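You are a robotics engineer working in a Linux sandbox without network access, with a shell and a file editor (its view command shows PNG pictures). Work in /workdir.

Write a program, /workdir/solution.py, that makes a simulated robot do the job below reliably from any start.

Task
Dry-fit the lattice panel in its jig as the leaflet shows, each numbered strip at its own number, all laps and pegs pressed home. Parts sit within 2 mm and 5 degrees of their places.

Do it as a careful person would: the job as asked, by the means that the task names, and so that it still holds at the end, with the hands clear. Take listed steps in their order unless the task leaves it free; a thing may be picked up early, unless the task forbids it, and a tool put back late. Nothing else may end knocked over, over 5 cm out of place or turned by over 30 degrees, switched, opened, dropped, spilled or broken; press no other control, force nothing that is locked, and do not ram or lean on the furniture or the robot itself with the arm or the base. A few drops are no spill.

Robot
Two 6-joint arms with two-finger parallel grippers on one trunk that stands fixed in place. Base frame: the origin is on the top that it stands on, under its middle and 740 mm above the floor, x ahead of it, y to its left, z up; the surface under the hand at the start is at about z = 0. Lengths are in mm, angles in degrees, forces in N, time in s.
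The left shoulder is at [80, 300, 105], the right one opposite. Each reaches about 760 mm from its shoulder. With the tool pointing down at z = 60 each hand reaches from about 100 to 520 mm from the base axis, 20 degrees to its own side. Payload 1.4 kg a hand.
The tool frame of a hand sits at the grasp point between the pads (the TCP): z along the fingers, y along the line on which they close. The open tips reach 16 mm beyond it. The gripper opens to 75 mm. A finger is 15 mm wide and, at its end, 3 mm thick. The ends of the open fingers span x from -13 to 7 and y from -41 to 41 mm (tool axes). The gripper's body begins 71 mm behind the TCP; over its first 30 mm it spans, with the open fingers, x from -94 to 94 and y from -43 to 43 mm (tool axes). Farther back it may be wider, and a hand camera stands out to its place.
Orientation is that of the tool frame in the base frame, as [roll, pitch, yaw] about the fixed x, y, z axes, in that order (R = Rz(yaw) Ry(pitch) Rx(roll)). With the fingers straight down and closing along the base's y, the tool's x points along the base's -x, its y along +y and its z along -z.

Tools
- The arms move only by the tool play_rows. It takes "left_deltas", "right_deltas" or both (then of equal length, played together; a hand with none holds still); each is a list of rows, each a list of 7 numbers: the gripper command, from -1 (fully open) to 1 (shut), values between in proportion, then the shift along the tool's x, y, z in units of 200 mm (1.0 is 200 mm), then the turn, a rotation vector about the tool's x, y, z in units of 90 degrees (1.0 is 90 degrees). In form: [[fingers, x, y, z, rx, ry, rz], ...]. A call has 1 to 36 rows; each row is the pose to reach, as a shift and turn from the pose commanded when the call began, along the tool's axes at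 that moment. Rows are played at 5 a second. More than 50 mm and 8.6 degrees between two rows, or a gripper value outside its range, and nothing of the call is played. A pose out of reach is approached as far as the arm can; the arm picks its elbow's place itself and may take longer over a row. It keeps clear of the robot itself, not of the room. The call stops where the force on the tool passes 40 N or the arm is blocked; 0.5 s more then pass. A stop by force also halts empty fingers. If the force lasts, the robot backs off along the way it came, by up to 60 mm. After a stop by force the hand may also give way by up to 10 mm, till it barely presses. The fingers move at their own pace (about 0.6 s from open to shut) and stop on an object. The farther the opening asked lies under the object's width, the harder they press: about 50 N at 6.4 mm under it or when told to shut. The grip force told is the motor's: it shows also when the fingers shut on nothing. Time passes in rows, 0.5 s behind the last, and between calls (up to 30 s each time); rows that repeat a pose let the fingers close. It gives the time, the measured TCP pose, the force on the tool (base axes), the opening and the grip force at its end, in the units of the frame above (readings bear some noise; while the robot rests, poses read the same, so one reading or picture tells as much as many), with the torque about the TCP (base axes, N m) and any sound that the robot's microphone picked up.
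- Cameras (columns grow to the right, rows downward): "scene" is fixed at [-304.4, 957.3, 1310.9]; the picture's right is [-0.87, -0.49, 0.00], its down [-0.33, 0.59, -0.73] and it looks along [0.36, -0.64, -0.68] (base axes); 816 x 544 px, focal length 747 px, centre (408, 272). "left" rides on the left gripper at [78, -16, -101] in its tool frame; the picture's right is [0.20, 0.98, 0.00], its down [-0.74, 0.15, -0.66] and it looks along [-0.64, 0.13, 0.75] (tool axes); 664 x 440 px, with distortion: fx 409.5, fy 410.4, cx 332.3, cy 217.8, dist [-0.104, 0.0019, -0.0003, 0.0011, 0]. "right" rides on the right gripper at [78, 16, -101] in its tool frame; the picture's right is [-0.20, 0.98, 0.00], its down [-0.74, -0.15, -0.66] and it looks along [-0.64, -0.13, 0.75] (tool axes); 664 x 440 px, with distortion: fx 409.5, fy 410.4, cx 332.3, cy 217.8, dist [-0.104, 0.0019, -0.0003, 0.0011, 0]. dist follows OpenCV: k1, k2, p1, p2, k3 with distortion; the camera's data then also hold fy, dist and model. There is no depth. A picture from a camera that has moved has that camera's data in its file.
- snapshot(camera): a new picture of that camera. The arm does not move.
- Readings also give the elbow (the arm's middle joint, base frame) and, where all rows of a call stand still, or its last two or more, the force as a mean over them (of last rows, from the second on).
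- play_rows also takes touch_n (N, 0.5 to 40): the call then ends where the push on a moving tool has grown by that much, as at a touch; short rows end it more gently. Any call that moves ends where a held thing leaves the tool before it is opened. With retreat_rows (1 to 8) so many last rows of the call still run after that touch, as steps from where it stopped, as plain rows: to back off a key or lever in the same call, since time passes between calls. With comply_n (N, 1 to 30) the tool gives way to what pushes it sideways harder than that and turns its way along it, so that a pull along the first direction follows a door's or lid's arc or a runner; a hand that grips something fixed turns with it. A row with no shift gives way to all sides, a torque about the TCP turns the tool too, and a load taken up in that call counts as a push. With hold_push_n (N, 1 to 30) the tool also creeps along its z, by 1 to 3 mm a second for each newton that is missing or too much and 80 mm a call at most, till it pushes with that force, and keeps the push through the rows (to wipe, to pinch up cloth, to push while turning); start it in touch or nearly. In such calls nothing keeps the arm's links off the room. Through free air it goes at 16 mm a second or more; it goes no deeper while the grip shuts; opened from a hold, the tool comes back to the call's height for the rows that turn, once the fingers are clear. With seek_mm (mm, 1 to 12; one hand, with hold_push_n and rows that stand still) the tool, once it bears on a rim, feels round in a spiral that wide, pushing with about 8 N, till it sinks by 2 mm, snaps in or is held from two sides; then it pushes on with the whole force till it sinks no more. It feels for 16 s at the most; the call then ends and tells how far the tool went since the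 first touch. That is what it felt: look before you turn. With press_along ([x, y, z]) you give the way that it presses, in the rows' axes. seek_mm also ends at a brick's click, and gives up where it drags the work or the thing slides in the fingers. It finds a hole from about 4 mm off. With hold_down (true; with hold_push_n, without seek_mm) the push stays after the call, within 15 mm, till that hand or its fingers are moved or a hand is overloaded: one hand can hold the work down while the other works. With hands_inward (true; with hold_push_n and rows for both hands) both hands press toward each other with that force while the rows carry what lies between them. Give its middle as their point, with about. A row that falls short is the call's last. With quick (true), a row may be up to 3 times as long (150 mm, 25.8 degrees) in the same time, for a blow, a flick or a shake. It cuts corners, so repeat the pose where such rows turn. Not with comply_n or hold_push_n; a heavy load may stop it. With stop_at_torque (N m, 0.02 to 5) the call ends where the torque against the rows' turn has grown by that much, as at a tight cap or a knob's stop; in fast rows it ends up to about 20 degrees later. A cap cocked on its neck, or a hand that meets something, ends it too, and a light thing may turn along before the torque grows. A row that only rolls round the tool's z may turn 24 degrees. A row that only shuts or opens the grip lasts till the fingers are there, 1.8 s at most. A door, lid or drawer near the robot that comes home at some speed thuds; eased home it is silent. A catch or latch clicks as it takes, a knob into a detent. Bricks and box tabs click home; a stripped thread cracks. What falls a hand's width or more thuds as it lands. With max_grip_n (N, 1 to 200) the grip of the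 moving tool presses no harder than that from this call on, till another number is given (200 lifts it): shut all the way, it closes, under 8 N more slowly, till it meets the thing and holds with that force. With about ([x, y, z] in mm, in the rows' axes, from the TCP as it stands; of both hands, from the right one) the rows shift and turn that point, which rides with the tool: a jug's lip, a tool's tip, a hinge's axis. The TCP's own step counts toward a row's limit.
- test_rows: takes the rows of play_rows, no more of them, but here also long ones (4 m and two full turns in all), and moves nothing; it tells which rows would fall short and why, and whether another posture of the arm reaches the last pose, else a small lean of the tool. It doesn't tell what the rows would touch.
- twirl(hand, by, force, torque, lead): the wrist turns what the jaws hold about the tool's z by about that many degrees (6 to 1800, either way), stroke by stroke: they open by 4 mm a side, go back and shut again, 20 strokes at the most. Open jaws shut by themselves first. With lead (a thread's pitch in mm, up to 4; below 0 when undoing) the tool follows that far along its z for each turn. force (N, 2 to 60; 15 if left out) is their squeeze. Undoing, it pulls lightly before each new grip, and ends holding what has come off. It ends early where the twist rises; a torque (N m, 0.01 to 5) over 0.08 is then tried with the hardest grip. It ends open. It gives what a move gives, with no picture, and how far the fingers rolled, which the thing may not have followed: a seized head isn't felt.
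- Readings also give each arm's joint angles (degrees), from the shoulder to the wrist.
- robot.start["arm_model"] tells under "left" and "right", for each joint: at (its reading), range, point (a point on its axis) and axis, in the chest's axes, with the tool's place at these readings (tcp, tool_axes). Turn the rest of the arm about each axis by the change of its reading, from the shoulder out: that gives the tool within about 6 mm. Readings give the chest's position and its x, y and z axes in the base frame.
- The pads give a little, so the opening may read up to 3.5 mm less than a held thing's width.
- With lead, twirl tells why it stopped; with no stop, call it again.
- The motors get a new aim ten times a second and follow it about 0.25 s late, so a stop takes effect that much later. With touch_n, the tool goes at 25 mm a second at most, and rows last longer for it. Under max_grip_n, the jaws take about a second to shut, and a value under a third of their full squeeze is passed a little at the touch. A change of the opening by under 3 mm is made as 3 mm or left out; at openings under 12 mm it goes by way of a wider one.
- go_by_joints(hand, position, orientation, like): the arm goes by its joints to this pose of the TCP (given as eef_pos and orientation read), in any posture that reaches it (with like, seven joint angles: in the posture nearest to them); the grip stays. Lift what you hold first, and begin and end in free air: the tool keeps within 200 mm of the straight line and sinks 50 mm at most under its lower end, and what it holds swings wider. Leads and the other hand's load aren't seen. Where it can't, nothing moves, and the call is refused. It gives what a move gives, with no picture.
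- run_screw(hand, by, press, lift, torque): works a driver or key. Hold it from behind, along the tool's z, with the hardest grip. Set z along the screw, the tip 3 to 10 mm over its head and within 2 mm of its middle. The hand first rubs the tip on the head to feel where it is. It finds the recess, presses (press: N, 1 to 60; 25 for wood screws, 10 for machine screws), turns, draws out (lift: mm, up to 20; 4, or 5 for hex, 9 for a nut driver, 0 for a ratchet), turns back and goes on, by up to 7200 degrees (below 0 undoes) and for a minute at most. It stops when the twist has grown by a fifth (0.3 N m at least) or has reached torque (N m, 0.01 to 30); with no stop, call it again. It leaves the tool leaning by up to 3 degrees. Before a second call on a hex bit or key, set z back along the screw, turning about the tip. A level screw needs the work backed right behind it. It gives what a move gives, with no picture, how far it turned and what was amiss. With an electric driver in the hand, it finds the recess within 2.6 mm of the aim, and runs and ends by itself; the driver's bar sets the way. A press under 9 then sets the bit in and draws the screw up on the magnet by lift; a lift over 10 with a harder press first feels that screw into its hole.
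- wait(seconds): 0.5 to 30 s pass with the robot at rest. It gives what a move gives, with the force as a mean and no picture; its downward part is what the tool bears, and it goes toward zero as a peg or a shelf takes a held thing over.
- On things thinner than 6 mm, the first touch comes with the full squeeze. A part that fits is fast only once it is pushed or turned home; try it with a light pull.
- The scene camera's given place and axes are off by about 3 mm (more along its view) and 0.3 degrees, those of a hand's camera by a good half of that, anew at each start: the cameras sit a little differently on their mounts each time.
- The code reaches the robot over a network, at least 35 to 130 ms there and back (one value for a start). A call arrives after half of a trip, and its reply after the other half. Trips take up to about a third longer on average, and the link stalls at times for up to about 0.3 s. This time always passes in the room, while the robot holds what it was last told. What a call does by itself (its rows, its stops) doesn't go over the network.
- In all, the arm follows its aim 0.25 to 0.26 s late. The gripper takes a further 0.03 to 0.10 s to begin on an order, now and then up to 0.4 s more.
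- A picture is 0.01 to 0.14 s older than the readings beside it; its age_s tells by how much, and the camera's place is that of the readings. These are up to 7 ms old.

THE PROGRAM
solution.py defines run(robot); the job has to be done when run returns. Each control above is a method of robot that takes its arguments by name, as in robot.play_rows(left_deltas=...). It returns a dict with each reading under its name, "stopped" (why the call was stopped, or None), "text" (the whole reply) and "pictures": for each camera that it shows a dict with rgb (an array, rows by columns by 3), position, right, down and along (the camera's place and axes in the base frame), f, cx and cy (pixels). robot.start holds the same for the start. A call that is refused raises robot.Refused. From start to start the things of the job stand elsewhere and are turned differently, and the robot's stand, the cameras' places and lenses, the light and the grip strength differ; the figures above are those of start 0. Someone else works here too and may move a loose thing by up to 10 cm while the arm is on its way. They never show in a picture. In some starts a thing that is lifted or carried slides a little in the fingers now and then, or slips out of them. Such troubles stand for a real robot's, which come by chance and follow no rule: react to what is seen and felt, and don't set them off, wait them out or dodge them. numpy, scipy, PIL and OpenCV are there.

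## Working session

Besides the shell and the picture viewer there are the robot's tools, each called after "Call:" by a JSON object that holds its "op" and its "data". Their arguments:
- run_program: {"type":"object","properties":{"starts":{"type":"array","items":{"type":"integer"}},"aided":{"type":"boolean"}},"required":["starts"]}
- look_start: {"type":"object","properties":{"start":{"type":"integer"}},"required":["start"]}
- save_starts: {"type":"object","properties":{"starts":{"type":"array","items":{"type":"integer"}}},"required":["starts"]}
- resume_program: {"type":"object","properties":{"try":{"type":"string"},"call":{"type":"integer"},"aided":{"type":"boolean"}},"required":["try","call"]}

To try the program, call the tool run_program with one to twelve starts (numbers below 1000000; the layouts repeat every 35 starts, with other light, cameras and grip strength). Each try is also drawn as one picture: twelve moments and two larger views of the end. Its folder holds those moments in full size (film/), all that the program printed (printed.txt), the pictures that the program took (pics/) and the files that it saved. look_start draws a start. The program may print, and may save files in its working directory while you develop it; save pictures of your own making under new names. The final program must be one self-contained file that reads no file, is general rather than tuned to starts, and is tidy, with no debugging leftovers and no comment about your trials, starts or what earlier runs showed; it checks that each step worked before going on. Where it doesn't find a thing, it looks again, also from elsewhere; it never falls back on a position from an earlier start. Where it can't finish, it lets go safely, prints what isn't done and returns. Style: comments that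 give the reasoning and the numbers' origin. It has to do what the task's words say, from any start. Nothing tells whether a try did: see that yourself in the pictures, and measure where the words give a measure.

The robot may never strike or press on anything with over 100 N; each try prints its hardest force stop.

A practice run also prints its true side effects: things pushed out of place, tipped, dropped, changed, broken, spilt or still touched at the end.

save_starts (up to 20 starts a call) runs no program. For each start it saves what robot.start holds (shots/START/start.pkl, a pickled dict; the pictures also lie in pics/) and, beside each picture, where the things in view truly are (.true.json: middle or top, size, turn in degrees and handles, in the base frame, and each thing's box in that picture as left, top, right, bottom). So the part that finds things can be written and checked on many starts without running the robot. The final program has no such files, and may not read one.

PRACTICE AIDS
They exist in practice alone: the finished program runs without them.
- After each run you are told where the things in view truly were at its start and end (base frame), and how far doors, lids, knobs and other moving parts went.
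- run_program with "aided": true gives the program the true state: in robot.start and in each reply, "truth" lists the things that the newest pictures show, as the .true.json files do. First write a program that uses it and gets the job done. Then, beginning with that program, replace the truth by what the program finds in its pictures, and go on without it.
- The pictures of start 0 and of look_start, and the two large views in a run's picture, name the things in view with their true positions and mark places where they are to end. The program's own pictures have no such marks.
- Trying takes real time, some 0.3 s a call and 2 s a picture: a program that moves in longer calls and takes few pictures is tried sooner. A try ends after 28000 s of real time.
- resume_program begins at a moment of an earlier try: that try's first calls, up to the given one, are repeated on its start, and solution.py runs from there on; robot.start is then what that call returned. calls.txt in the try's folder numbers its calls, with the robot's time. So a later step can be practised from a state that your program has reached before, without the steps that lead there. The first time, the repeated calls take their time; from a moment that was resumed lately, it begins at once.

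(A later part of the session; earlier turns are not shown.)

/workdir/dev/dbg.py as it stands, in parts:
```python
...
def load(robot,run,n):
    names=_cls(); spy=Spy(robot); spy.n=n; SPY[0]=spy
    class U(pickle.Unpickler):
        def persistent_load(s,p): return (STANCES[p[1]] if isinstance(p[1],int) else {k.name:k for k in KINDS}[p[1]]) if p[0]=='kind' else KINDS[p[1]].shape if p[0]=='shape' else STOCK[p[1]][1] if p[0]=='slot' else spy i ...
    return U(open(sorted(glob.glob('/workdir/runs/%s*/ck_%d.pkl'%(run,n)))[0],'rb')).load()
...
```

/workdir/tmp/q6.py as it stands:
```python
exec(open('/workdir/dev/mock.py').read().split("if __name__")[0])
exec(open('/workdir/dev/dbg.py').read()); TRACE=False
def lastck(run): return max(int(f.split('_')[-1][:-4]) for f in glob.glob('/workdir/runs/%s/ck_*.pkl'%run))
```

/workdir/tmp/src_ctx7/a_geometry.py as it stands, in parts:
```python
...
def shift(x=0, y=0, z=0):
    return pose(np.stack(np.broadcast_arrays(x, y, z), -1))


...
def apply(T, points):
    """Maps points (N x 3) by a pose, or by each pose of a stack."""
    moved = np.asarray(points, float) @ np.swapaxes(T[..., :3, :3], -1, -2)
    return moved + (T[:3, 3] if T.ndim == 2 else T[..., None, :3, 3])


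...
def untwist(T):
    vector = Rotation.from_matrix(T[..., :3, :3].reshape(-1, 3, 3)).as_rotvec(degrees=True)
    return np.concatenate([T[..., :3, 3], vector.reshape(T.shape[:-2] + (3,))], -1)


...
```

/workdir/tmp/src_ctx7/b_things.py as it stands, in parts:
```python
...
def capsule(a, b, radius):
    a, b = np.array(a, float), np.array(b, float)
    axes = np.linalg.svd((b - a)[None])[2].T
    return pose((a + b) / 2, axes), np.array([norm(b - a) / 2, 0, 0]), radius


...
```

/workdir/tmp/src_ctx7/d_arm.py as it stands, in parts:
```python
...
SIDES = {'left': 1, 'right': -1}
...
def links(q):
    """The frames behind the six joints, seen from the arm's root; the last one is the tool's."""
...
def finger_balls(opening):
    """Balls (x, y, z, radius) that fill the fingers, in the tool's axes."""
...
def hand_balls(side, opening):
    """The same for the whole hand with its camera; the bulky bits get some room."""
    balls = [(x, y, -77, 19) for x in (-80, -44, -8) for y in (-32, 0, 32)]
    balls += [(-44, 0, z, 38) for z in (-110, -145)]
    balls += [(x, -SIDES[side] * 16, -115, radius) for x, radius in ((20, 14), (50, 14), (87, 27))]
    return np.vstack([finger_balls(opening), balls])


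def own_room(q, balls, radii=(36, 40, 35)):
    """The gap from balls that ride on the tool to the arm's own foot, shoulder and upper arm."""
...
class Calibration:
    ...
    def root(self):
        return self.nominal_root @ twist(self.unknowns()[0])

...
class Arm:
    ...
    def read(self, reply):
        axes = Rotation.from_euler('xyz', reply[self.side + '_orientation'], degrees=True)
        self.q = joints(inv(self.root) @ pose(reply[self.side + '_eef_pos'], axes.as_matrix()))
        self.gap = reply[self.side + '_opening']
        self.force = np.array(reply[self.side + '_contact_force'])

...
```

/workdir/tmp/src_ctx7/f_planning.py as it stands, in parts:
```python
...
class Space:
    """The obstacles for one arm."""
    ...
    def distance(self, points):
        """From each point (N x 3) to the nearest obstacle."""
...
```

```bash
cd /workdir && cat dev/mock.py | head -40; sed -n 1,40p dev/x3.py; cat > tmp/k2.py <<'E'
exec(open('/workdir/tmp/q6.py').read())
for run,ns in (('031_start14',[312,314,829]),('031_start19',[249,251]),('031_start18',[186,194,203,211])):
    C,P=pickle.load(open('/workdir/runs/%s/calls.pkl'%run,'rb'))
    for p in P:
        if p['n'] in ns:
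            side=p['side']; root=shift(60,300*SIDES[side],105)
            c=[c for c in C if c[0]==p['n']][0]; gap=c[3][side+'_opening']
            print(run,p['n'],side,'gap',gap,'q',p['q'], 'other', c[3][('left' if side=='right' else 'right')+'_joint angles'])
            for a in p['aims'][:4]:
                F=[root@T for T in links(a)]
                hb=hand_balls(side,gap); pts=apply(F[5],hb[:,:3])
                body=Space(None,[capsule((0, 0, 0), (0, 0, 32), 49), capsule((0, 0, 32), (0, 0, 85), 35),capsule((0, 0, 90), (-155, 0, 550), 25)])
                d=body.distance(pts)-hb[:,3]
                print('  ',a,untwist(F[5]),'own',own_room(a,hb[-14:]).round(1),own_room(a,finger_balls(gap)).round(1),'mast',d.min().round(1),hb[d.argmin()],pts[d.argmin()])
E
OMP_NUM_THREADS=1 python3 tmp/k2.py
```

```text
exec(open('/workdir/dev/lib.py').read())
def trace(*a): pass
NAMES={'frame stile':STILE,'frame rail':RAIL,'corner peg':PEG,'numbered cross strip':CROSS,'long notched strip':LONG}
class Fake:
    Refused=KeyError
    def __init__(s,n): s.start=pickle.load(open('/workdir/shots/%d/start.pkl'%n,'rb'))
def mock(n,seed=None):
    w=Builder(Fake(n)); w.base=inv(shift(*JIG[n]))
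    w.views={name: View(p) for name,p in w.robot.start['pictures'].items()}
    rs=np.random.default_rng(seed)
    for a in w.arms:
        a.calibration=Calibration(w.base@a.root,MOUNTS[a.side]); a.calibration.sightings=[(np.zeros(6),)]*3
        if seed is not None: a.calibration.z=rs.normal(size=30)*.8
        a.q=a.plan=a.aim=w.parking(a); a.adrift=False
        def play(aims,a=a): a.q=a.aim=a.plan; a.gap=a.load[0].kind.width if a.load else a.opening
        a.play=play
    seen=[]
    for f in glob.glob('/workdir/shots/%d/pics/*.true.json'%n):
        for t in json.load(open(f))['things']:
            k=(t['name'],tuple(t['centre']),t['yaw'])
            if t['name'] in NAMES and k not in seen: seen.append(k)
    for name,c,yaw in seen:
        kind=NAMES[name]; T=w.base@shift(c[0],c[1],round(c[2]-kind.height/2))@turn(Z,yaw)
        for slot in SLOTS.get(kind,[]):
            if norm(slot[:3,3]-T[:3,3])<5: T=slot
        w.missing(kind)[0].pose=T
    for kind,slots in SLOTS.items():
        for slot in slots:
            if w.missing(kind) and not w.taken(slot): w.missing(kind)[0].pose=slot
    for k,p in zip(rs.permutation(7),[p for p in w.parts if p.kind is CROSS]): p.tallies[k]=1
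    for step in STEPS[:2]:
        for p,T in zip(w.missing(step.kind),step.places.values()): p.pose=T; p.fitted=True
    def drag(part):
        way=w.plan_shove(part)
        if way:
            arm,held,pull=way; w.travel(arm,arm.solve(up(part.pose@held,HOVER)),0); part.pose=part.pose@pose(pull); print('shove',untwist(held),pull)
        return bool(way)
    w.shove=drag
    w.search=lambda x: True; w.read_numbers=lambda: None
    return w
import re
def run(robot):
    w=load(robot,'012',108); out=[]; rng=np.random.default_rng(0)
    try:
        for arm in w.arms[::-1]: w.travel(arm,w.parking(arm),12,alone=False)
        arm=w.arms[0]
        def test(arm,qs,opening=26):
            steps=untwist(inv(links(arm.aim)[-1])@links(np.array(qs))[-1])
            rows=np.c_[np.full(len(qs),1-opening/37.5),steps[:,:3]/200,steps[:,3:]/90]
            try: return robot.test_rows(**{arm.side+'_deltas':rows.tolist()})
            except robot.Refused as e: return {'text':'REFUSED '+str(e)}
        t0=time.time()
        while len(out)<900 and time.time()-t0<900:
            a=rng.uniform(0,2*np.pi); k=len(out)%3
            c=np.array([(0,0),(60,300),(60,-300)][k]); p=c+rng.uniform(50,190)*np.array([np.cos(a),np.sin(a)])
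            tool=shift(*p,rng.uniform(12,60))@turn(Z,rng.uniform(-180,180))@DOWN@turn(Y,rng.uniform(-40,40))
            d=np.r_[p-c,0]/norm(p-c); d=d*rng.uniform(.5,1)+(0,0,rng.uniform(0,.6))+np.array([rng.uniform(0,.6),0,0]); d/=norm(d)
            path=joints(inv(arm.root)@pose(np.linspace(130,0,24)[:,None]*d)@tool)
            if leeway(path).min()<2: continue
            mid=arm.aim.copy(); mid[0]=np.clip(path[0,0],-45,60); mid[1]=-10; mid[2]=60
            qs=np.vstack([np.linspace(arm.aim,mid,6)[1:],np.linspace(mid,path[0],8)[1:-1],path])
            op=rng.choice([14,26,52])
            out.append((k,qs,op,test(arm,qs,op)['text']))
        pickle.dump((out,w.arms[1].q),open('tests.pkl','wb')); print(len(out),time.time()-t0)
    except Exception: traceback.print_exc()
031_start14 312 right gap 6.6 q [  0.73 -27.59 141.56  59.74  -1.67 -17.42] other [-19.4, -45.1, 0.0, 99.3, 83.7, 90.5, 0.0]
   [  0.6  -27.61 142.15  59.81  -1.67 -17.25] [ 187.21 -290.47   48.19   25.34  172.3    -1.18] own 3.3 51.5 mast 162.0 [ -44.    0. -110.   38.] [ 218.27 -299.98  162.13]
   [  0.6  -27.61 142.15  59.81  -1.67 -17.25] [ 187.21 -290.47   48.19   25.34  172.3    -1.18] own 3.3 51.5 mast 162.0 [ -44.    0. -110.   38.] [ 218.27 -299.98  162.13]
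031_start14 314 right gap 6.6 q [  0.63 -27.36 142.17  59.02  -1.69 -17.03] other [-19.4, -45.1, 0.0, 99.3, 83.7, 90.5, 0.0]
   [  0.65 -26.77 143.45  59.2   -1.77 -17.29] [ 182.24 -290.67   41.31   25.52  173.78   -1.7 ] own 0.7 48.4 mast 162.0 [ -44.    0. -110.   38.] [ 216.32 -299.96  154.39]
   [  0.65 -25.97 145.04  59.17  -1.97 -17.29] [ 172.98 -291.36   33.9    25.8   176.06   -2.6 ] own -2.7 42.4 mast 162.0 [ -44.    0. -110.   38.] [ 211.69 -300.22  145.53]
   [  0.65 -25.17 146.64  59.13  -2.17 -17.29] [ 163.38 -292.06   26.98  -25.99 -177.82    3.51] own -5.7 36.8 mast 162.0 [ -44.    0. -110.   38.] [ 206.65 -300.48  136.95]
   [  0.65 -25.17 146.64  59.13  -2.17 -17.29] [ 163.38 -292.06   26.98  -25.99 -177.82    3.51] own -5.7 36.8 mast 162.0 [ -44.    0. -110.   38.] [ 206.65 -300.48  136.95]
031_start14 829 right gap 6.4 q [  0.67 -26.95 141.95  59.18  -1.84 -17.48] other [-19.0, -45.0, 0.0, 99.2, 84.3, 90.4, 0.5]
   [  0.72 -26.78 143.3   59.42  -1.87 -17.36] [ 182.13 -290.79   41.98   25.53  173.81   -1.86] own 1.0 48.3 mast 162.0 [ -44.    0. -110.   38.] [ 216.3  -299.89  155.05]
   [  0.71 -25.98 144.9   59.44  -2.06 -17.36] [ 172.63 -291.45   34.58   25.82  176.15   -2.76] own -2.5 42.1 mast 162.0 [ -44.    0. -110.   38.] [ 211.55 -300.14  146.13]
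   [  0.71 -25.18 146.51  59.45  -2.24 -17.36] [ 162.77 -292.12   27.68  -25.97 -177.65    3.67] own -5.5 36.2 mast 162.0 [ -44.    0. -110.   38.] [ 206.39 -300.39  137.53]
   [  0.71 -25.18 146.51  59.45  -2.24 -17.36] [ 162.77 -292.12   27.68  -25.97 -177.65    3.67] own -5.5 36.2 mast 162.0 [ -44.    0. -110.   38.] [ 206.39 -300.39  137.53]
031_start19 249 right gap 6.7 q [-31.26 -30.96 144.69  51.6   -8.49 -28.77] other [-18.0, -45.6, 0.0, 101.2, 83.3, 91.9, 1.7]
   [-31.54 -31.2  144.9   53.89  -7.93 -28.27] [ 183.03 -378.19   43.01   84.56  144.49  -12.11] own 14.6 60.4 mast 162.0 [ -44.    0. -110.   38.] [ 191.94 -390.08  160.54]
   [-31.54 -30.5  146.28  55.38  -7.56 -28.28] [ 171.5  -369.86   35.25   86.03  147.78  -11.67] own 11.0 50.4 mast 162.0 [ -44.    0. -110.   38.] [ 186.24 -386.18  151.67]
   [-31.55 -29.8  147.66  56.86  -7.19 -28.29] [ 159.71 -361.37   28.49   87.52  151.06  -11.19] own 8.5 40.7 mast 162.0 [ -44.    0. -110.   38.] [ 180.21 -382.08  143.32]
   [-31.55 -29.8  147.66  56.86  -7.19 -28.29] [ 159.71 -361.37   28.49   87.52  151.06  -11.19] own 8.5 40.7 mast 162.0 [ -44.    0. -110.   38.] [ 180.21 -382.08  143.32]
031_start19 251 right gap 6.7 q [-31.65 -31.57 145.34  51.22  -8.09 -28.36] other [-18.0, -45.6, 0.0, 101.2, 83.3, 91.9, 1.7]
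   [-31.58 -31.02 146.62  53.07  -7.73 -28.23] [ 178.57 -374.96   35.     84.99  145.51  -11.87] own 11.2 56.8 mast 162.0 [ -44.    0. -110.   38.] [ 189.2  -388.33  152.24]
   [-31.59 -30.07 148.48  55.08  -7.24 -28.24] [ 162.62 -363.48   25.26   87.    149.93  -11.25] own 7.2 43.8 mast 162.0 [ -44.    0. -110.   38.] [ 181.06 -382.79  140.69]
   [-31.6  -29.13 150.33  57.09  -6.75 -28.26] [ 146.27 -351.75   17.35   89.04  154.34  -10.58] own 5.3 31.5 mast 162.0 [ -44.    0. -110.   38.] [ 172.36 -376.91  130.14]
   [-31.6  -29.13 150.33  57.09  -6.75 -28.26] [ 146.27 -351.75   17.35   89.04  154.34  -10.58] own 5.3 31.5 mast 162.0 [ -44.    0. -110.   38.] [ 172.36 -376.91  130.14]
031_start18 186 left gap 52.5 q [-81.79   4.79 115.59  56.65  -1.74  24.09] other [-18.3, -45.5, 0.0, 100.0, 84.1, 91.5, 1.5]
   [-82.07   5.43 116.64  55.28  -1.55  24.48] [ 72.76  43.8   47.21  86.55 157.37  -4.77] own 105.2 171.2 mast 3.3 [ -7.87 -39.62 -54.    13.37] [ 44.64  18.65 103.11]
   [-82.09   5.61 117.11  54.58  -1.39  24.51] [ 73.1   43.71  44.35  86.46 157.24  -4.68] own 105.3 171.4 mast 2.5 [ -7.87 -39.62 -54.    13.37] [ 44.83  18.58 100.18]
   [-82.11   5.8  117.57  53.89  -1.23  24.54] [ 73.45  43.62  41.49  86.37 157.11  -4.6 ] own 105.4 171.6 mast 1.8 [ -7.87 -39.62 -54.    13.37] [45.02 18.51 97.25]
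   [-82.11   5.8  117.57  53.89  -1.23  24.54] [ 73.45  43.62  41.49  86.37 157.11  -4.6 ] own 105.4 171.6 mast 1.8 [ -7.87 -39.62 -54.    13.37] [45.02 18.51 97.25]
031_start18 194 left gap 52.5 q [-88.05 -12.81 133.7   38.17   8.13  29.32] other [-18.3, -45.5, 0.0, 100.0, 84.1, 91.5, 1.5]
   [-88.13 -12.26 134.56  36.79   8.45  29.37] [ 71.36  46.73  43.32  77.04 141.3  -19.21] own 83.2 150.3 mast 4.2 [ -7.87 -39.62 -54.    13.37] [33.34 38.37 98.39]
   [-88.14 -12.01 135.06  35.99   8.47  29.37] [ 71.39  46.44  40.5   77.01 141.26 -19.26] own 83.2 150.7 mast 3.4 [ -7.87 -39.62 -54.    13.37] [33.35 38.14 95.56]
   [-88.15 -11.74 135.55  35.18   8.49  29.38] [ 71.42  46.16  37.67  76.98 141.21 -19.31] own 83.2 151.2 mast 2.7 [ -7.87 -39.62 -54.    13.37] [33.36 37.9  92.73]
   [-88.15 -11.74 135.55  35.18   8.49  29.38] [ 71.42  46.16  37.67  76.98 141.21 -19.31] own 83.2 151.2 mast 2.7 [ -7.87 -39.62 -54.    13.37] [33.36 37.9  92.73]
031_start18 203 left gap 52.5 q [-81.78   5.23 117.18  54.36  -1.28  24.57] other [-18.3, -45.5, 0.0, 100.0, 84.1, 91.5, 1.5]
   [-81.51   5.87 117.96  53.39  -1.68  24.4 ] [ 74.96  43.87  39.68  85.89 157.72  -5.06] own 105.1 171.5 mast 3.4 [ -7.87 -39.62 -54.    13.37] [47.14 18.64 95.69]
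   [-81.47   6.05 118.32  52.84  -1.69  24.34] [ 75.1   43.85  37.41  85.94 157.7   -5.09] own 105.1 171.7 mast 3.2 [ -7.87 -39.62 -54.    13.37] [47.29 18.66 93.44]
   [-81.44   6.23 118.67  52.3   -1.71  24.27] [ 75.25  43.83  35.14  85.99 157.67  -5.13] own 105.0 171.9 mast 3.0 [ -7.87 -39.62 -54.    13.37] [47.43 18.67 91.18]
   [-81.41   6.41 119.01  51.75  -1.73  24.2 ] [ 75.38  43.81  32.87  86.05 157.64  -5.16] own 105.0 172.2 mast 2.9 [ -7.87 -39.62 -54.    13.37] [47.55 18.69 88.93]
031_start18 211 left gap 52.5 q [-88.02 -12.6  133.72  37.83   8.12  29.36] other [-18.3, -45.5, 0.0, 100.0, 84.1, 91.5, 1.5]
   [-88.07 -12.16 134.41  36.93   8.44  29.12] [ 71.79  46.65  43.59  77.29 141.19 -19.06] own 83.0 150.7 mast 4.4 [ -7.87 -39.62 -54.    13.37] [33.68 38.3  98.59]
   [-88.11 -12.   134.83  36.31   8.45  29.07] [ 71.66  46.65  41.32  77.39 141.11 -19.08] own 82.7 150.8 mast 3.8 [ -7.87 -39.62 -54.    13.37] [33.51 38.37 96.3 ]
   [-88.12 -11.82 135.25  35.7    8.45  29.01] [ 71.64  46.65  39.04  77.46 141.05 -19.09] own 82.4 151.0 mast 3.4 [ -7.87 -39.62 -54.    13.37] [33.45 38.43 94.01]
   [-88.14 -11.64 135.66  35.08   8.46  28.96] [ 71.62  46.66  36.77  77.53 140.98 -19.11] own 82.2 151.2 mast 2.8 [-27.58 -39.62 -54.    13.37] [43.34 23.2  99.19]
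```

```bash
cd /workdir && cat src/e_finding.py | sed -n 40,200p; cat tmp/q4.py; cat tmp/v3.py; ls runs/*/tests.pkl
```

```text
        return None
    view.camera = inv(fit.move) @ view.camera
    return jig @ fit.move


def middle(kind, T):
    return T @ shift(z=kind.height / 2)


def tilted(T):
    return T[2, 2] < np.cos(np.radians(1))


class Survey:
    """A picture compared with the model at every second pixel."""

    STEP = 2

    def __init__(self, view, things):
        self.view, self.ground, self.things = view, things, things + view.hand
        self.rays = view.grid(self.STEP)
        depth, material, _, _ = cast(view.camera, self.things, self.rays.reshape(-1, 2))
        self.depth, self.material = (a.reshape(self.rays.shape[:2]) for a in (depth, material))
        self.points = apply(view.camera, np.dstack([self.rays * self.depth[..., None], self.depth]))
        self.area = (self.depth * self.STEP / view.f) ** 2  # of a pixel, in square mm
        x0, x1, y0, y1 = BENCH_AREA
        self.on_bench = ((self.points[..., :2] > (x0, y0))
                         & (self.points[..., :2] < (x1, y1))).all(-1)
        bare = self.on_bench & (self.material == BENCH)
        if view.hand and bare.mean() > .04:
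            view.grey = np.median(view.hue[::self.STEP, ::self.STEP][bare], 0)
        self.red = view.redness()[::self.STEP, ::self.STEP]
        # Where the colour tells nothing new: on known wood, the hand, the leaflet, in the dark.
        self.mute = grown(np.isin(self.material, (WOOD, DOWEL, BLACK, PAPER)), 1) \
            | (view.ycc[::self.STEP, ::self.STEP, 0] < 15)

    def evidence(self, pale=False):
        """1 for wood that the model doesn't explain, -2 where there plainly is none, else 0."""
        level = np.where(self.material == BENCH, .08, .115) if pale else RED
        return np.where(self.red > level, 1, -2).astype('f4') * ~self.mute

    def strays(self, pale=False):
        """Masks of the patches of unexplained wood, largest first."""
        wood = (self.evidence(pale) > 0) & self.on_bench
        # The white tallies and the dark notches would cut a strip into pieces.
        size = int(9 * self.view.f / np.median(self.depth) / self.STEP) * 2 + 1
        joined = cv2.morphologyEx(wood.astype('u1'), cv2.MORPH_CLOSE, np.ones((min(size, 9),) * 2))
        count, labels = cv2.connectedComponents(joined)
        areas = np.bincount(labels[wood], self.area[wood], count)
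        patches = [wood & (labels == k) for k in np.argsort(-areas) if k and areas[k] > 120]
        # Colours run into each other, so red wood has a pale fringe.
        return [patch for patch in patches if not pale or (self.red[patch] > .21).mean() < .15]

    def silhouette(self, kind, T):
        """The pixels at which a part in that pose would show."""
        depth, _, _, which = cast(self.view.camera, [(kind.shape, T)], self.rays.reshape(-1, 2))
        return ((which == 0) & (depth < self.depth.ravel() + 1)).reshape(self.depth.shape)

    def rim(self, silhouette):
        """The pixels around a silhouette at which no wood is expected."""
        return grown(silhouette, 5) & ~grown(silhouette, 2) & ~self.mute

    def coloured(self, kind, silhouette):
        """How much of a silhouette has the part's colour."""
        level, rim = RED, self.rim(silhouette)
        if kind.upright is PEG and rim.any():  # pale, but about 0.1 redder than what is around it
            level = np.median(self.red[rim]) + .05
        return (self.red[silhouette] > level).mean() if silhouette.any() else 0.

    def visible(self, points, border=6):
        """Which points are in view and not hidden, and their rows and columns."""
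        xy, depth = self.view.project(points)
        spots = (self.view.pixel(xy) / self.STEP).round().astype(int)[..., ::-1]
        index = tuple(np.moveaxis(spots.clip(0, np.array(self.depth.shape) - 1), -1, 0))
        return self.view.inside(xy, border) & (self.depth[index] > depth - 4), index

    def shows_well(self, kind, T):
        eye = self.view.camera[:3, 3] - middle(kind, T)[:3, 3]
        top = apply(T, [(x, 0, kind.height) for x in np.linspace(-.5, .5, 21) * kind.length])
        return self.visible(top)[0].mean() > .6 and norm(eye) < 420 and eye[2] > .45 * norm(eye)

    def match(self, kind, T, spread):
        """Fits a part near a pose: a score and the fitted pose, or None if it isn't there."""
        fit = Fit(self.view, [(kind.shape, T)], self.things, middle(kind, T), variances(*spread))
        share, count = (.2, 10) if kind.upright is PEG else (.4, 20)  # round, so with soft edges
        T = fit.move @ T
        if fit.count < count or fit.share < .7 * share or \
                self.coloured(kind, self.silhouette(kind, T)) < (.6 if fit.share > share else .95):
            return None
        return (fit.share - .75 * share) * fit.count, T

    def directions(self, patch, z, evidence):
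        """The three directions along which most of a patch's outline runs, seen from above."""
        outline = patch & grown(evidence < 0, 1)
        points = self.view.on_plane(self.rays[outline], z)
        across = apply(turn(Z, -np.arange(180)), points)[..., 1] / 2.5
        scores = np.array([(np.bincount((row - row.min(initial=0)).astype(int)) ** 2).sum()
                           for row in across])
        peaks = np.flatnonzero(scores == maximum_filter1d(scores, 13, mode='wrap'))
        return peaks[np.argsort(-scores[peaks])[:3]]

    def placements(self, kind, patch, frame, evidence):
        """Where along the axes of frame a part covers most of a patch, and little besides.

        If its ends don't show there are several such poses.
        """
        size = np.array([kind.length, kind.width])
        points = self.view.on_plane(self.rays[patch][::5], frame[2, 3] + kind.height / 2)
        points = apply(inv(frame), points)[:, :2]
        low = np.minimum(points.min(0), points.max(0) - size) - 10
        xs, ys = map(np.arange, low, np.maximum(points.max(0), points.min(0) + size) + 10, (2, 2))
        plan = 0
        for z in (1, kind.height - 1):
            seen, index = self.visible(apply(frame, np.stack(
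                np.broadcast_arrays(xs[:, None], ys, z), -1)), 0)
            plan = plan + evidence[index] * seen
        sums = cv2.matchTemplate(plan, np.ones((size / 2).round().astype(int), 'f4'), cv2.TM_CCORR)
        best = sums.max(1)
        rows = np.flatnonzero((best > best.max() - 3 * kind.width) & (best > 0))
        rows = rows[(rows - best.argmax()) % 6 == 0][:12]
        return [frame @ shift(*low + 2 * np.array([row, sums[row].argmax()]) + size / 2 - 1)
                for row in rows]

    def settled(self, kind, T):
        """The pose in which a part that shows at T would rest on what is under it."""
        xs = np.linspace(-.49, .49, 24) * kind.length
        under = list(itertools.product(xs, np.array([-.3, 0, .3]) * kind.width, [0]))
        eye = self.view.camera[:3, 3]
        for _ in range(2):
            heights = heights_of(self.ground, apply(T, under)).reshape(24, 3).max(1)
            # It lies on two points, one to either side of its middle.
            slopes = (heights[12:] - heights[:12, None]) / (xs[12:] - xs[:12, None])
            levels = heights[12:] - slopes * xs[12:]
            ray = middle(kind, T)[:3, 3] - eye
            T = pose(ray * (levels.max() - T[2, 3]) / ray[2]) @ T
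        return T @ turn(Y, -np.degrees(np.arctan(slopes.flat[levels.argmax()])))

    def ranked(self, guesses, spread, evidence):
        """Fits the guesses (kind, pose) that cover most wood; gives score, kind, pose of each."""
        covers = np.array([(evidence * self.area)[self.silhouette(*guess)].sum()
                           for guess in guesses])
        found = []
        for k in np.argsort(-covers)[:24]:
            kind, T = guesses[k]
            for flip in kind.flips if covers[k] > .6 * covers.max() else ():
                result = self.match(kind, T @ turn(Z, flip), spread)
                found += [(result[0], kind, result[1])] if result else []
        return found

    def explanations(self, patch, stances, pale):
        """The parts that a patch might be: score, kind and pose of each."""
        evidence, guesses = self.evidence(pale), []
        levels = np.unique(np.percentile(self.points[grown(patch, 6), 2], (20, 95)).round())
        for z in levels:
            for yaw in self.directions(patch, z + 8, evidence):
                frame = turn(Z, yaw) @ shift(z=z)
                guesses += [(kind, self.settled(kind, T)) for kind in stances
                            for T in self.placements(kind, patch, frame, evidence)]
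        # On the bench it lies level; on or beside something it may be tilted.
        return self.ranked(guesses, (4, 3, .5, .3, .3, 1.5), evidence) + (
            self.ranked(guesses, (4, 3, 2.5, 8, 1.5, 1.5), evidence) if len(levels) > 1 else [])
exec(open('/workdir/dev/lib.py').read())
L=load_run('029_start2'); ims=[]
for l in L:
    if not (466<l['n']<484 or 550<l['n']<563): continue
    v=view_of(l); parts=[(STANCES[k],T,f) for k,T,f in l['parts'] if T is not None]
    for k,T,f in parts:
        if not f and k is RAIL and l['gap']>20:
            s=Survey(v,FIXTURE+[LEAFLET]+[(k2.shape,T2) for k2,T2,_ in parts if T2 is not T])
            fit=Fit(v,[(k.shape,T)],s.things,middle(k,T),variances(2,2,1,.2,.2,1))
            print(l['n'],l['anchored'],T[:3,3],fit.x,round(fit.share,2),fit.count,s.coloured(k,s.silhouette(k,fit.move@T)),s.match(k,T,(2,2,1,.2,.2,1)) and s.match(k,T,(2,2,1,.2,.2,1))[0],
               [(round(a),U[:3,3]) for a,_,U in s.ranked([(k,T@shift(j*36)) for j in range(-3,4)],(2,2,1,.2,.2,1),s.evidence())])
            ims.append(draw(v,[fit],1))
mont(ims[:2],2)
exec(open('/workdir/dev/lib.py').read())
L=load_run(sys.argv[1]); ims=[]
want=[int(a) for a in sys.argv[4:]]
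for l in L:
    if l['n'] in want:
        im=cv2.imread(l['file']); im=cv2.rotate(im,cv2.ROTATE_180); s=float(sys.argv[3]); im=cv2.resize(im,None,fx=s,fy=s,interpolation=cv2.INTER_CUBIC if s>1 else cv2.INTER_AREA); im=(255*(im/255.)**.75).astype('u1')
        cv2.putText(im,str(l['n']),(4,20),0,.7,(0,255,255),2); ims.append(im)
mont(ims,int(sys.argv[2]))
runs/014_start3/tests.pkl
```

```bash
cd /workdir && sed -n 1,230p src/c_vision.py; cat dev/lib.py
```

```text
# ------------------------------------------------------------------------------------------------
# Pictures: casting rays at the model, and fitting its edges to those in a picture.
# A "thing" is a pair (shape, pose); "xy" is a ray's direction in the camera's axes, at z = 1.
# ------------------------------------------------------------------------------------------------

LUMA = np.array([.299, .587, .114])
# Brightness and two colour differences; those are weighted up as wood differs mainly in hue.
YCC = np.array([LUMA, 3 * ((1, 0, 0) - LUMA), 2 * ((0, 0, 1) - LUMA)])
TONES = COLOURS @ YCC.T
RANDOM = np.random.default_rng(0)


class View:
    """One picture. told: the camera's pose as reported; camera: its best known world pose."""

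    def __init__(self, picture):
        self.rgb = picture['rgb'].astype('f4')
        self.ycc = cv2.transform(self.rgb, YCC)
        self.f = picture['f']
        self.size = np.array(self.rgb.shape[1::-1])
        self.matrix = np.array([[self.f, 0, picture['cx']],
                                [0, picture.get('fy', self.f), picture['cy']], [0, 0, 1]])
        self.dist = np.array(picture.get('dist', np.zeros(5)), float)
        axes = np.array([picture['right'], picture['down'], picture['along']]).T
        self.told = self.camera = pose(picture['position'], Rotation.from_matrix(axes).as_matrix())
        self.hand = []  # the gripper and what it holds, where they show in the picture
        soft = np.log(cv2.GaussianBlur(self.rgb, (0, 0), .7) + 4)
        self.hue = soft[..., :2] - soft[..., 1:]  # log of red / green and of green / blue
        self.grey = np.zeros(2)                   # the hue that the grey bench has here

    def pixel(self, xy):
        x, y = xy[..., 0], xy[..., 1]
        k1, k2, p1, p2 = self.dist[:4]
        r2 = np.minimum(x * x + y * y, 2.5)  # the polynomial folds back far outside the picture
        radial = 1 + k1 * r2 + k2 * r2 * r2
        bent = np.stack([x * radial + 2 * p1 * x * y + p2 * (r2 + 2 * x * x),
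                         y * radial + 2 * p2 * x * y + p1 * (r2 + 2 * y * y)], -1)
        return bent * self.matrix.diagonal()[:2] + self.matrix[:2, 2]

    def inside(self, xy, border=3):
        pixel = self.pixel(xy)
        return ((pixel >= border) & (pixel <= self.size - 1 - border)).all(-1)

    def project(self, points):
        local = apply(inv(self.camera), points)
        return local[..., :2] / np.maximum(local[..., 2:], 1), local[..., 2]

    def grid(self, step):
        """The rays of every step-th pixel, as rows by columns."""
        pixels = np.stack(np.meshgrid(*(np.arange(0., n, step) for n in self.size)), -1)
        rays = cv2.undistortPoints(pixels.reshape(-1, 1, 2), self.matrix, self.dist)
        return rays.reshape(pixels.shape)

    def sample(self, image, xy):
        """The image's values along rays that are given as rows by columns."""
        return cv2.remap(image, self.pixel(xy).astype('f4'), None, cv2.INTER_CUBIC,
                         borderMode=cv2.BORDER_REPLICATE)

    def redness(self):
        """About 0.28 on the parts, 0.16 on the pegs, and under 0.09 on jig, racks and bench."""
        return ((self.hue - self.grey) @ (1, -.35)).astype('f4')

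    def yellowness(self):
        """About 0.35 on pine, 0.15 on plywood, and 0 on the bench."""
        return ((self.hue - self.grey) @ (-.35, 1)).astype('f4')

    def on_plane(self, xy, z):
        rays = np.c_[xy, np.ones(len(xy))] @ self.camera[:3, :3].T
        return self.camera[:3, 3] + rays * (z - self.camera[2, 3]) / np.minimum(rays[:, 2:], -1e-3)


def cast(camera, things, xy, shrink=0.):
    """For each ray: depth, material, how far the face points up, and which thing it meets."""
    rays = np.c_[xy, np.ones(len(xy))]
    depth = -(camera[2, 3] + shrink) / np.minimum(rays @ camera[2, :3], -1e-3)
    material, up, which = np.full(len(xy), BENCH), np.ones(len(xy)), np.full(len(xy), -1)
    world = inv(camera)

    def near(corners, x, y):
        if corners[:, 2].max() < 5:
            return np.zeros(0, int)
        spots = corners[:, :2] / np.maximum(corners[:, 2:], 1)
        low, high = spots.min(0), spots.max(0)
        return np.flatnonzero((x >= low[0]) & (x <= high[0]) & (y >= low[1]) & (y <= high[1]))

    for number, (shape, T) in enumerate(things):
        M = world @ T
        subset = near(apply(M, shape.corners), rays[:, 0], rays[:, 1])
        if not len(subset):
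            continue
        eye, x, y, local = inv(M)[:3, 3], rays[subset, 0], rays[subset, 1], rays[subset] @ M[:3, :3]
        for corners, planes, stuff in shape.pieces:
            j = near(apply(M, corners), x, y)
            if not len(j):
                continue
            slope = planes[:, :3] @ local[j].T
            slope[np.abs(slope) < 1e-9] = 1e-9
            t = -(planes[:, :3] @ eye + planes[:, 3] + shrink)[:, None] / slope
            entries = np.where(slope < 0, t, -1e9)
            entry, leave = entries.max(0), np.where(slope > 0, t, 1e9).min(0)
            hit = (entry < leave) & (entry > 0) & (entry < depth[subset[j]])
            i = subset[j[hit]]
            depth[i], material[i], which[i] = entry[hit], stuff, number
            up[i] = planes[entries[:, hit].argmax(0), :3] @ T[2, :3]
    return depth, material, up, which


def heights_of(things, points):
    """How high the things reach over some points."""
    far = 1e6
    xy = points.reshape(-1, 3)[:, :2] * (1, -1) / far
    return far - cast(shift(z=far) @ turn(X, 180), things, xy)[0]


class Edges:
    """The points on a group's edges that should show, with the colour step across each."""

    def __init__(self, view, group, others, limit=900):
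        camera, things = view.camera, group + others
        rows = np.vstack([shape.edges_at(T) for shape, T in group])
        xy, depth = view.project(rows[:, :3])
        along = rows[:, 3:6] @ camera[:3, :3]
        along = along[:, :2] - xy * along[:, 2:]
        keep = np.flatnonzero((depth > 30) & view.inside(xy, 4) & (norm(along, axis=1) > .25))
        keep = keep[cast(camera, things, xy[keep], .15)[0] > depth[keep]]
        rows, xy, depth, along = rows[keep], xy[keep], depth[keep], along[keep]
        along /= norm(along, axis=1, keepdims=True)
        across = along[:, ::-1] * (-1, 1)

        # Paint the model at four spots across the edge. Light comes from above, so upright faces
        # are about half as bright. Only a clear step with nothing else close to it is of use.
        spots = xy[:, None] + np.array([-2.6, -.7, .7, 2.6])[:, None] / view.f * across[:, None]
        behind, material, up, _ = (a.reshape(-1, 4)
                                   for a in cast(camera, things, spots.reshape(-1, 2)))
        tone = TONES[material] * (.48 + .52 * up.clip(0, 1))[..., None]
        mark = rows[:, 6].astype(int)
        tone[mark >= 0, :2] = TONES[mark[mark >= 0], None]
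        steps = np.diff(tone, axis=1) / ((tone[:, 1:, :1] + tone[:, :-1, :1]) / 2 + 10)
        size = norm(steps, axis=2)
        keep = np.flatnonzero((size[:, 1] > .3) & (size[:, ::2].max(1, initial=0) < .2)
                              & (behind.min(1, initial=1e9) > depth - 12))
        if len(keep) > limit:
            keep = keep[np.linspace(0, len(keep) - 1, limit).astype(int)]
        self.view, self.count = view, len(keep)
        self.points, self.xy, self.depth = rows[keep, :3], xy[keep], depth[keep]
        self.along, self.across = along[keep], across[keep]
        self.step, self.thin = steps[keep, 1], mark[keep] == INK

    def jacobian(self, frame):
        """Pixels that each point moves across its edge for a twist of the group about frame."""
        gradient = np.c_[self.across, -(self.across * self.xy).sum(1)]
        gradient = gradient * (self.view.f / self.depth[:, None]) @ self.view.camera[:3, :3].T
        gradient = gradient @ frame[:3, :3]
        return np.c_[gradient, np.radians(np.cross(apply(inv(frame), self.points), gradient))]

    def search(self, reach):
        """For each point, the four best fitting steps within reach: score and offset (pixels)."""
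        view = self.view
        offsets = np.arange(-reach - 3, reach + 4)
        rays = self.xy[:, None] + offsets[:, None] * self.across[:, None] / view.f
        line = sum(view.sample(view.ycc, rays + t * self.along[:, None] / view.f)
                   for t in (-1, 0, 1)) / 3
        change = line[:, 4:] - line[:, :-4]  # the cameras blur colour more than brightness
        change[..., 0] = line[:, 3:-1, 0] - line[:, 1:-3, 0]
        change[self.thin] = ((line[:, 4:] + line[:, :-4]) / 2 - line[:, 2:-2])[self.thin]
        level = np.maximum(line[:, 3:-1, 0] + line[:, 1:-3, 0], 0) / 2 + 10
        wanted = self.step.copy()
        wanted[self.thin, 1:] = 0
        wanted /= norm(wanted, axis=1, keepdims=True) + 1e-9
        response = np.einsum('nkc,nc->nk', change, wanted)
        agreement = (response / (norm(change, axis=2) + .1)).clip(0, 1) ** 3
        strength = (response / level - .04) / (.3 * norm(self.step, axis=1, keepdims=True))
        a, b, c = response[:, :-2], response[:, 1:-1], response[:, 2:]
        score = ((b >= a) & (b > c) & view.inside(rays[:, 3:-3], 2)) * \
            (strength.clip(0, 1) * agreement)[:, 1:-1]
        offset = offsets[3:-3] + ((c - a) / (2 * np.maximum(2 * b - a - c, 1e-4))).clip(-.5, .5)
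        best = np.argsort(-score, axis=1)[:, :4]
        return np.take_along_axis(score, best, 1), np.take_along_axis(offset, best, 1)


class Fit:
    """The twist x about frame that lays a rigid group of things on the picture.

    prior: the covariance that x has beforehand. information: what the picture tells about x.
    share: how many of the count edge points were found, from 0 to about 0.85.
    """

    def __init__(self, view, group, others, frame, prior):
        self.x, self.information, self.share, self.count = np.zeros(6), np.zeros((6, 6)), 0., 0
        self.move = pose()
        for first in (True, False, False):
            edges = Edges(view, [(shape, self.move @ T) for shape, T in group], others)
            if edges.count < 8:
                self.share = self.count = 0
                return
            self.improve(edges, edges.jacobian(frame @ twist(self.x)), prior, first)
            self.move = frame @ twist(self.x) @ inv(frame)

    def improve(self, edges, J, prior, first):
        spread = np.percentile(np.sqrt(np.einsum('ni,ij,nj->n', J, prior, J)), 80)
        reach = int(np.clip(2.5 * spread, 4, 70)) if first else 4
        score, offset = edges.search(reach)
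        guesses, widths = np.zeros((1, 6)), (1.5, 1, .7, .7)
        if reach > 4:
            # Notches and tallies repeat, so the nearest edge may be the wrong one: draw many
            # twists from the prior, and follow up those that bring most points near an edge.
            guesses = RANDOM.multivariate_normal(np.zeros(6), prior, 80 * reach)
            guesses[0] = 0
            bins = np.arange(-reach - 8, reach + 9)
            nearness = (score[..., None] * np.exp(-(offset[..., None] - bins) ** 2 / 18)).max(1)
            index = (np.rint(guesses @ J.T).astype(int) - bins[0]).clip(0, len(bins) - 1)
            guesses = guesses[np.argsort(-nearness[np.arange(len(J)), index].sum(1))[:24]]
            widths = (4, 3, 3, 2, 2, 1.5, 1.5, 1, 1, .7)
        # Neighbouring points err alike: all together count as 40 at most, of 0.5 pixels each.
        noise, firmness = .25 * max(1, edges.count / 40), np.linalg.inv(prior)
        for width in widths:
            misses = offset - (guesses @ J.T)[..., None]
            weights = score * np.exp(-misses ** 2 / (2 * width ** 2))
            best = weights.argmax(2)[..., None]
            weights, misses = (np.take_along_axis(a, best, 2)[..., 0] for a in (weights, misses))
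            information = (J.T * weights[:, None]) @ J / noise
            pull = (weights * misses) @ J / noise - (self.x + guesses) @ firmness
            guesses = guesses + np.linalg.solve(information + firmness, pull[..., None])[..., 0]
        unlikely = np.einsum('hi,ij,hj->h', self.x + guesses, firmness, self.x + guesses)
        best = np.argmax(weights.sum(1) - 2 * noise * unlikely)
        self.x = untwist(twist(self.x) @ twist(guesses[best]))
        self.information, self.edges, self.weights = information[best], edges, weights[best]
        self.share, self.count = weights[best].mean(), edges.count


import glob, pickle, json, sys, time, os
for _f in sorted(glob.glob('/workdir/src/[a-z]_*.py')): exec(compile(open(_f).read(),_f,'exec'))
np.set_printoptions(precision=2, suppress=True, linewidth=200)
JIG=pickle.load(open('/workdir/tmp/jig.pkl','rb'))
def draw(view,fits,scale=2,rot=True):
    im=cv2.resize(view.rgb[...,::-1].astype('u1'),None,fx=scale,fy=scale,interpolation=cv2.INTER_CUBIC)
    for f in fits:
        if not f.count: continue
        for p,w in zip(view.pixel(f.edges.xy),f.weights):
            cv2.circle(im,tuple(np.rint(((p+.5)*scale-.5)*16).astype(int)),18,(0,255,0) if w>.4 else (0,200,255) if w>.1 else (255,0,255),-1,cv2.LINE_AA,4)
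    return cv2.rotate(im,cv2.ROTATE_180) if rot else im
def mont(ims,cols,out='/workdir/tmp/a.png'):
    h=max(i.shape[0] for i in ims); w=max(i.shape[1] for i in ims)
    ims=[cv2.copyMakeBorder(i,0,h-i.shape[0],0,w-i.shape[1],0) for i in ims]
    while len(ims)%cols: ims.append(np.zeros_like(ims[0]))
    cv2.imwrite(out,np.vstack([np.hstack(ims[i:i+cols]) for i in range(0,len(ims),cols)]))
def load_run(d):
    """looks with their views"""
    d=sorted(glob.glob('/workdir/runs/%s*'%d))[0]
    L=pickle.load(open(d+'/looks.pkl','rb'))
    fs=[f for f in sorted(glob.glob(d+'/pics/*.png'),key=lambda f:int(os.path.basename(f).split('_')[0])) if 'scene' not in f and not os.path.basename(f).startswith('000')]
    fs=fs[len(fs)-len(L):] if len(fs)>len(L) else fs
    for l,f in zip(L,fs): l['file']=f
    return L
KIND={k.name:k for k in KINDS}
def view_of(l):
    p=json.load(open(l['file'][:-3]+'json')); p['rgb']=cv2.imread(l['file'])[...,::-1].copy()
    v=View(p); v.camera=l['camera']; v.grey=l['grey']
    hand=[(gripper_shape(l['gap']),pose())]
    if l['load']: hand.append((KIND[l['load'][0]].shape,l['load'][1]))
    v.hand=[(s,v.camera@inv(l['mount'])@T) for s,T in hand]
    return v
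```

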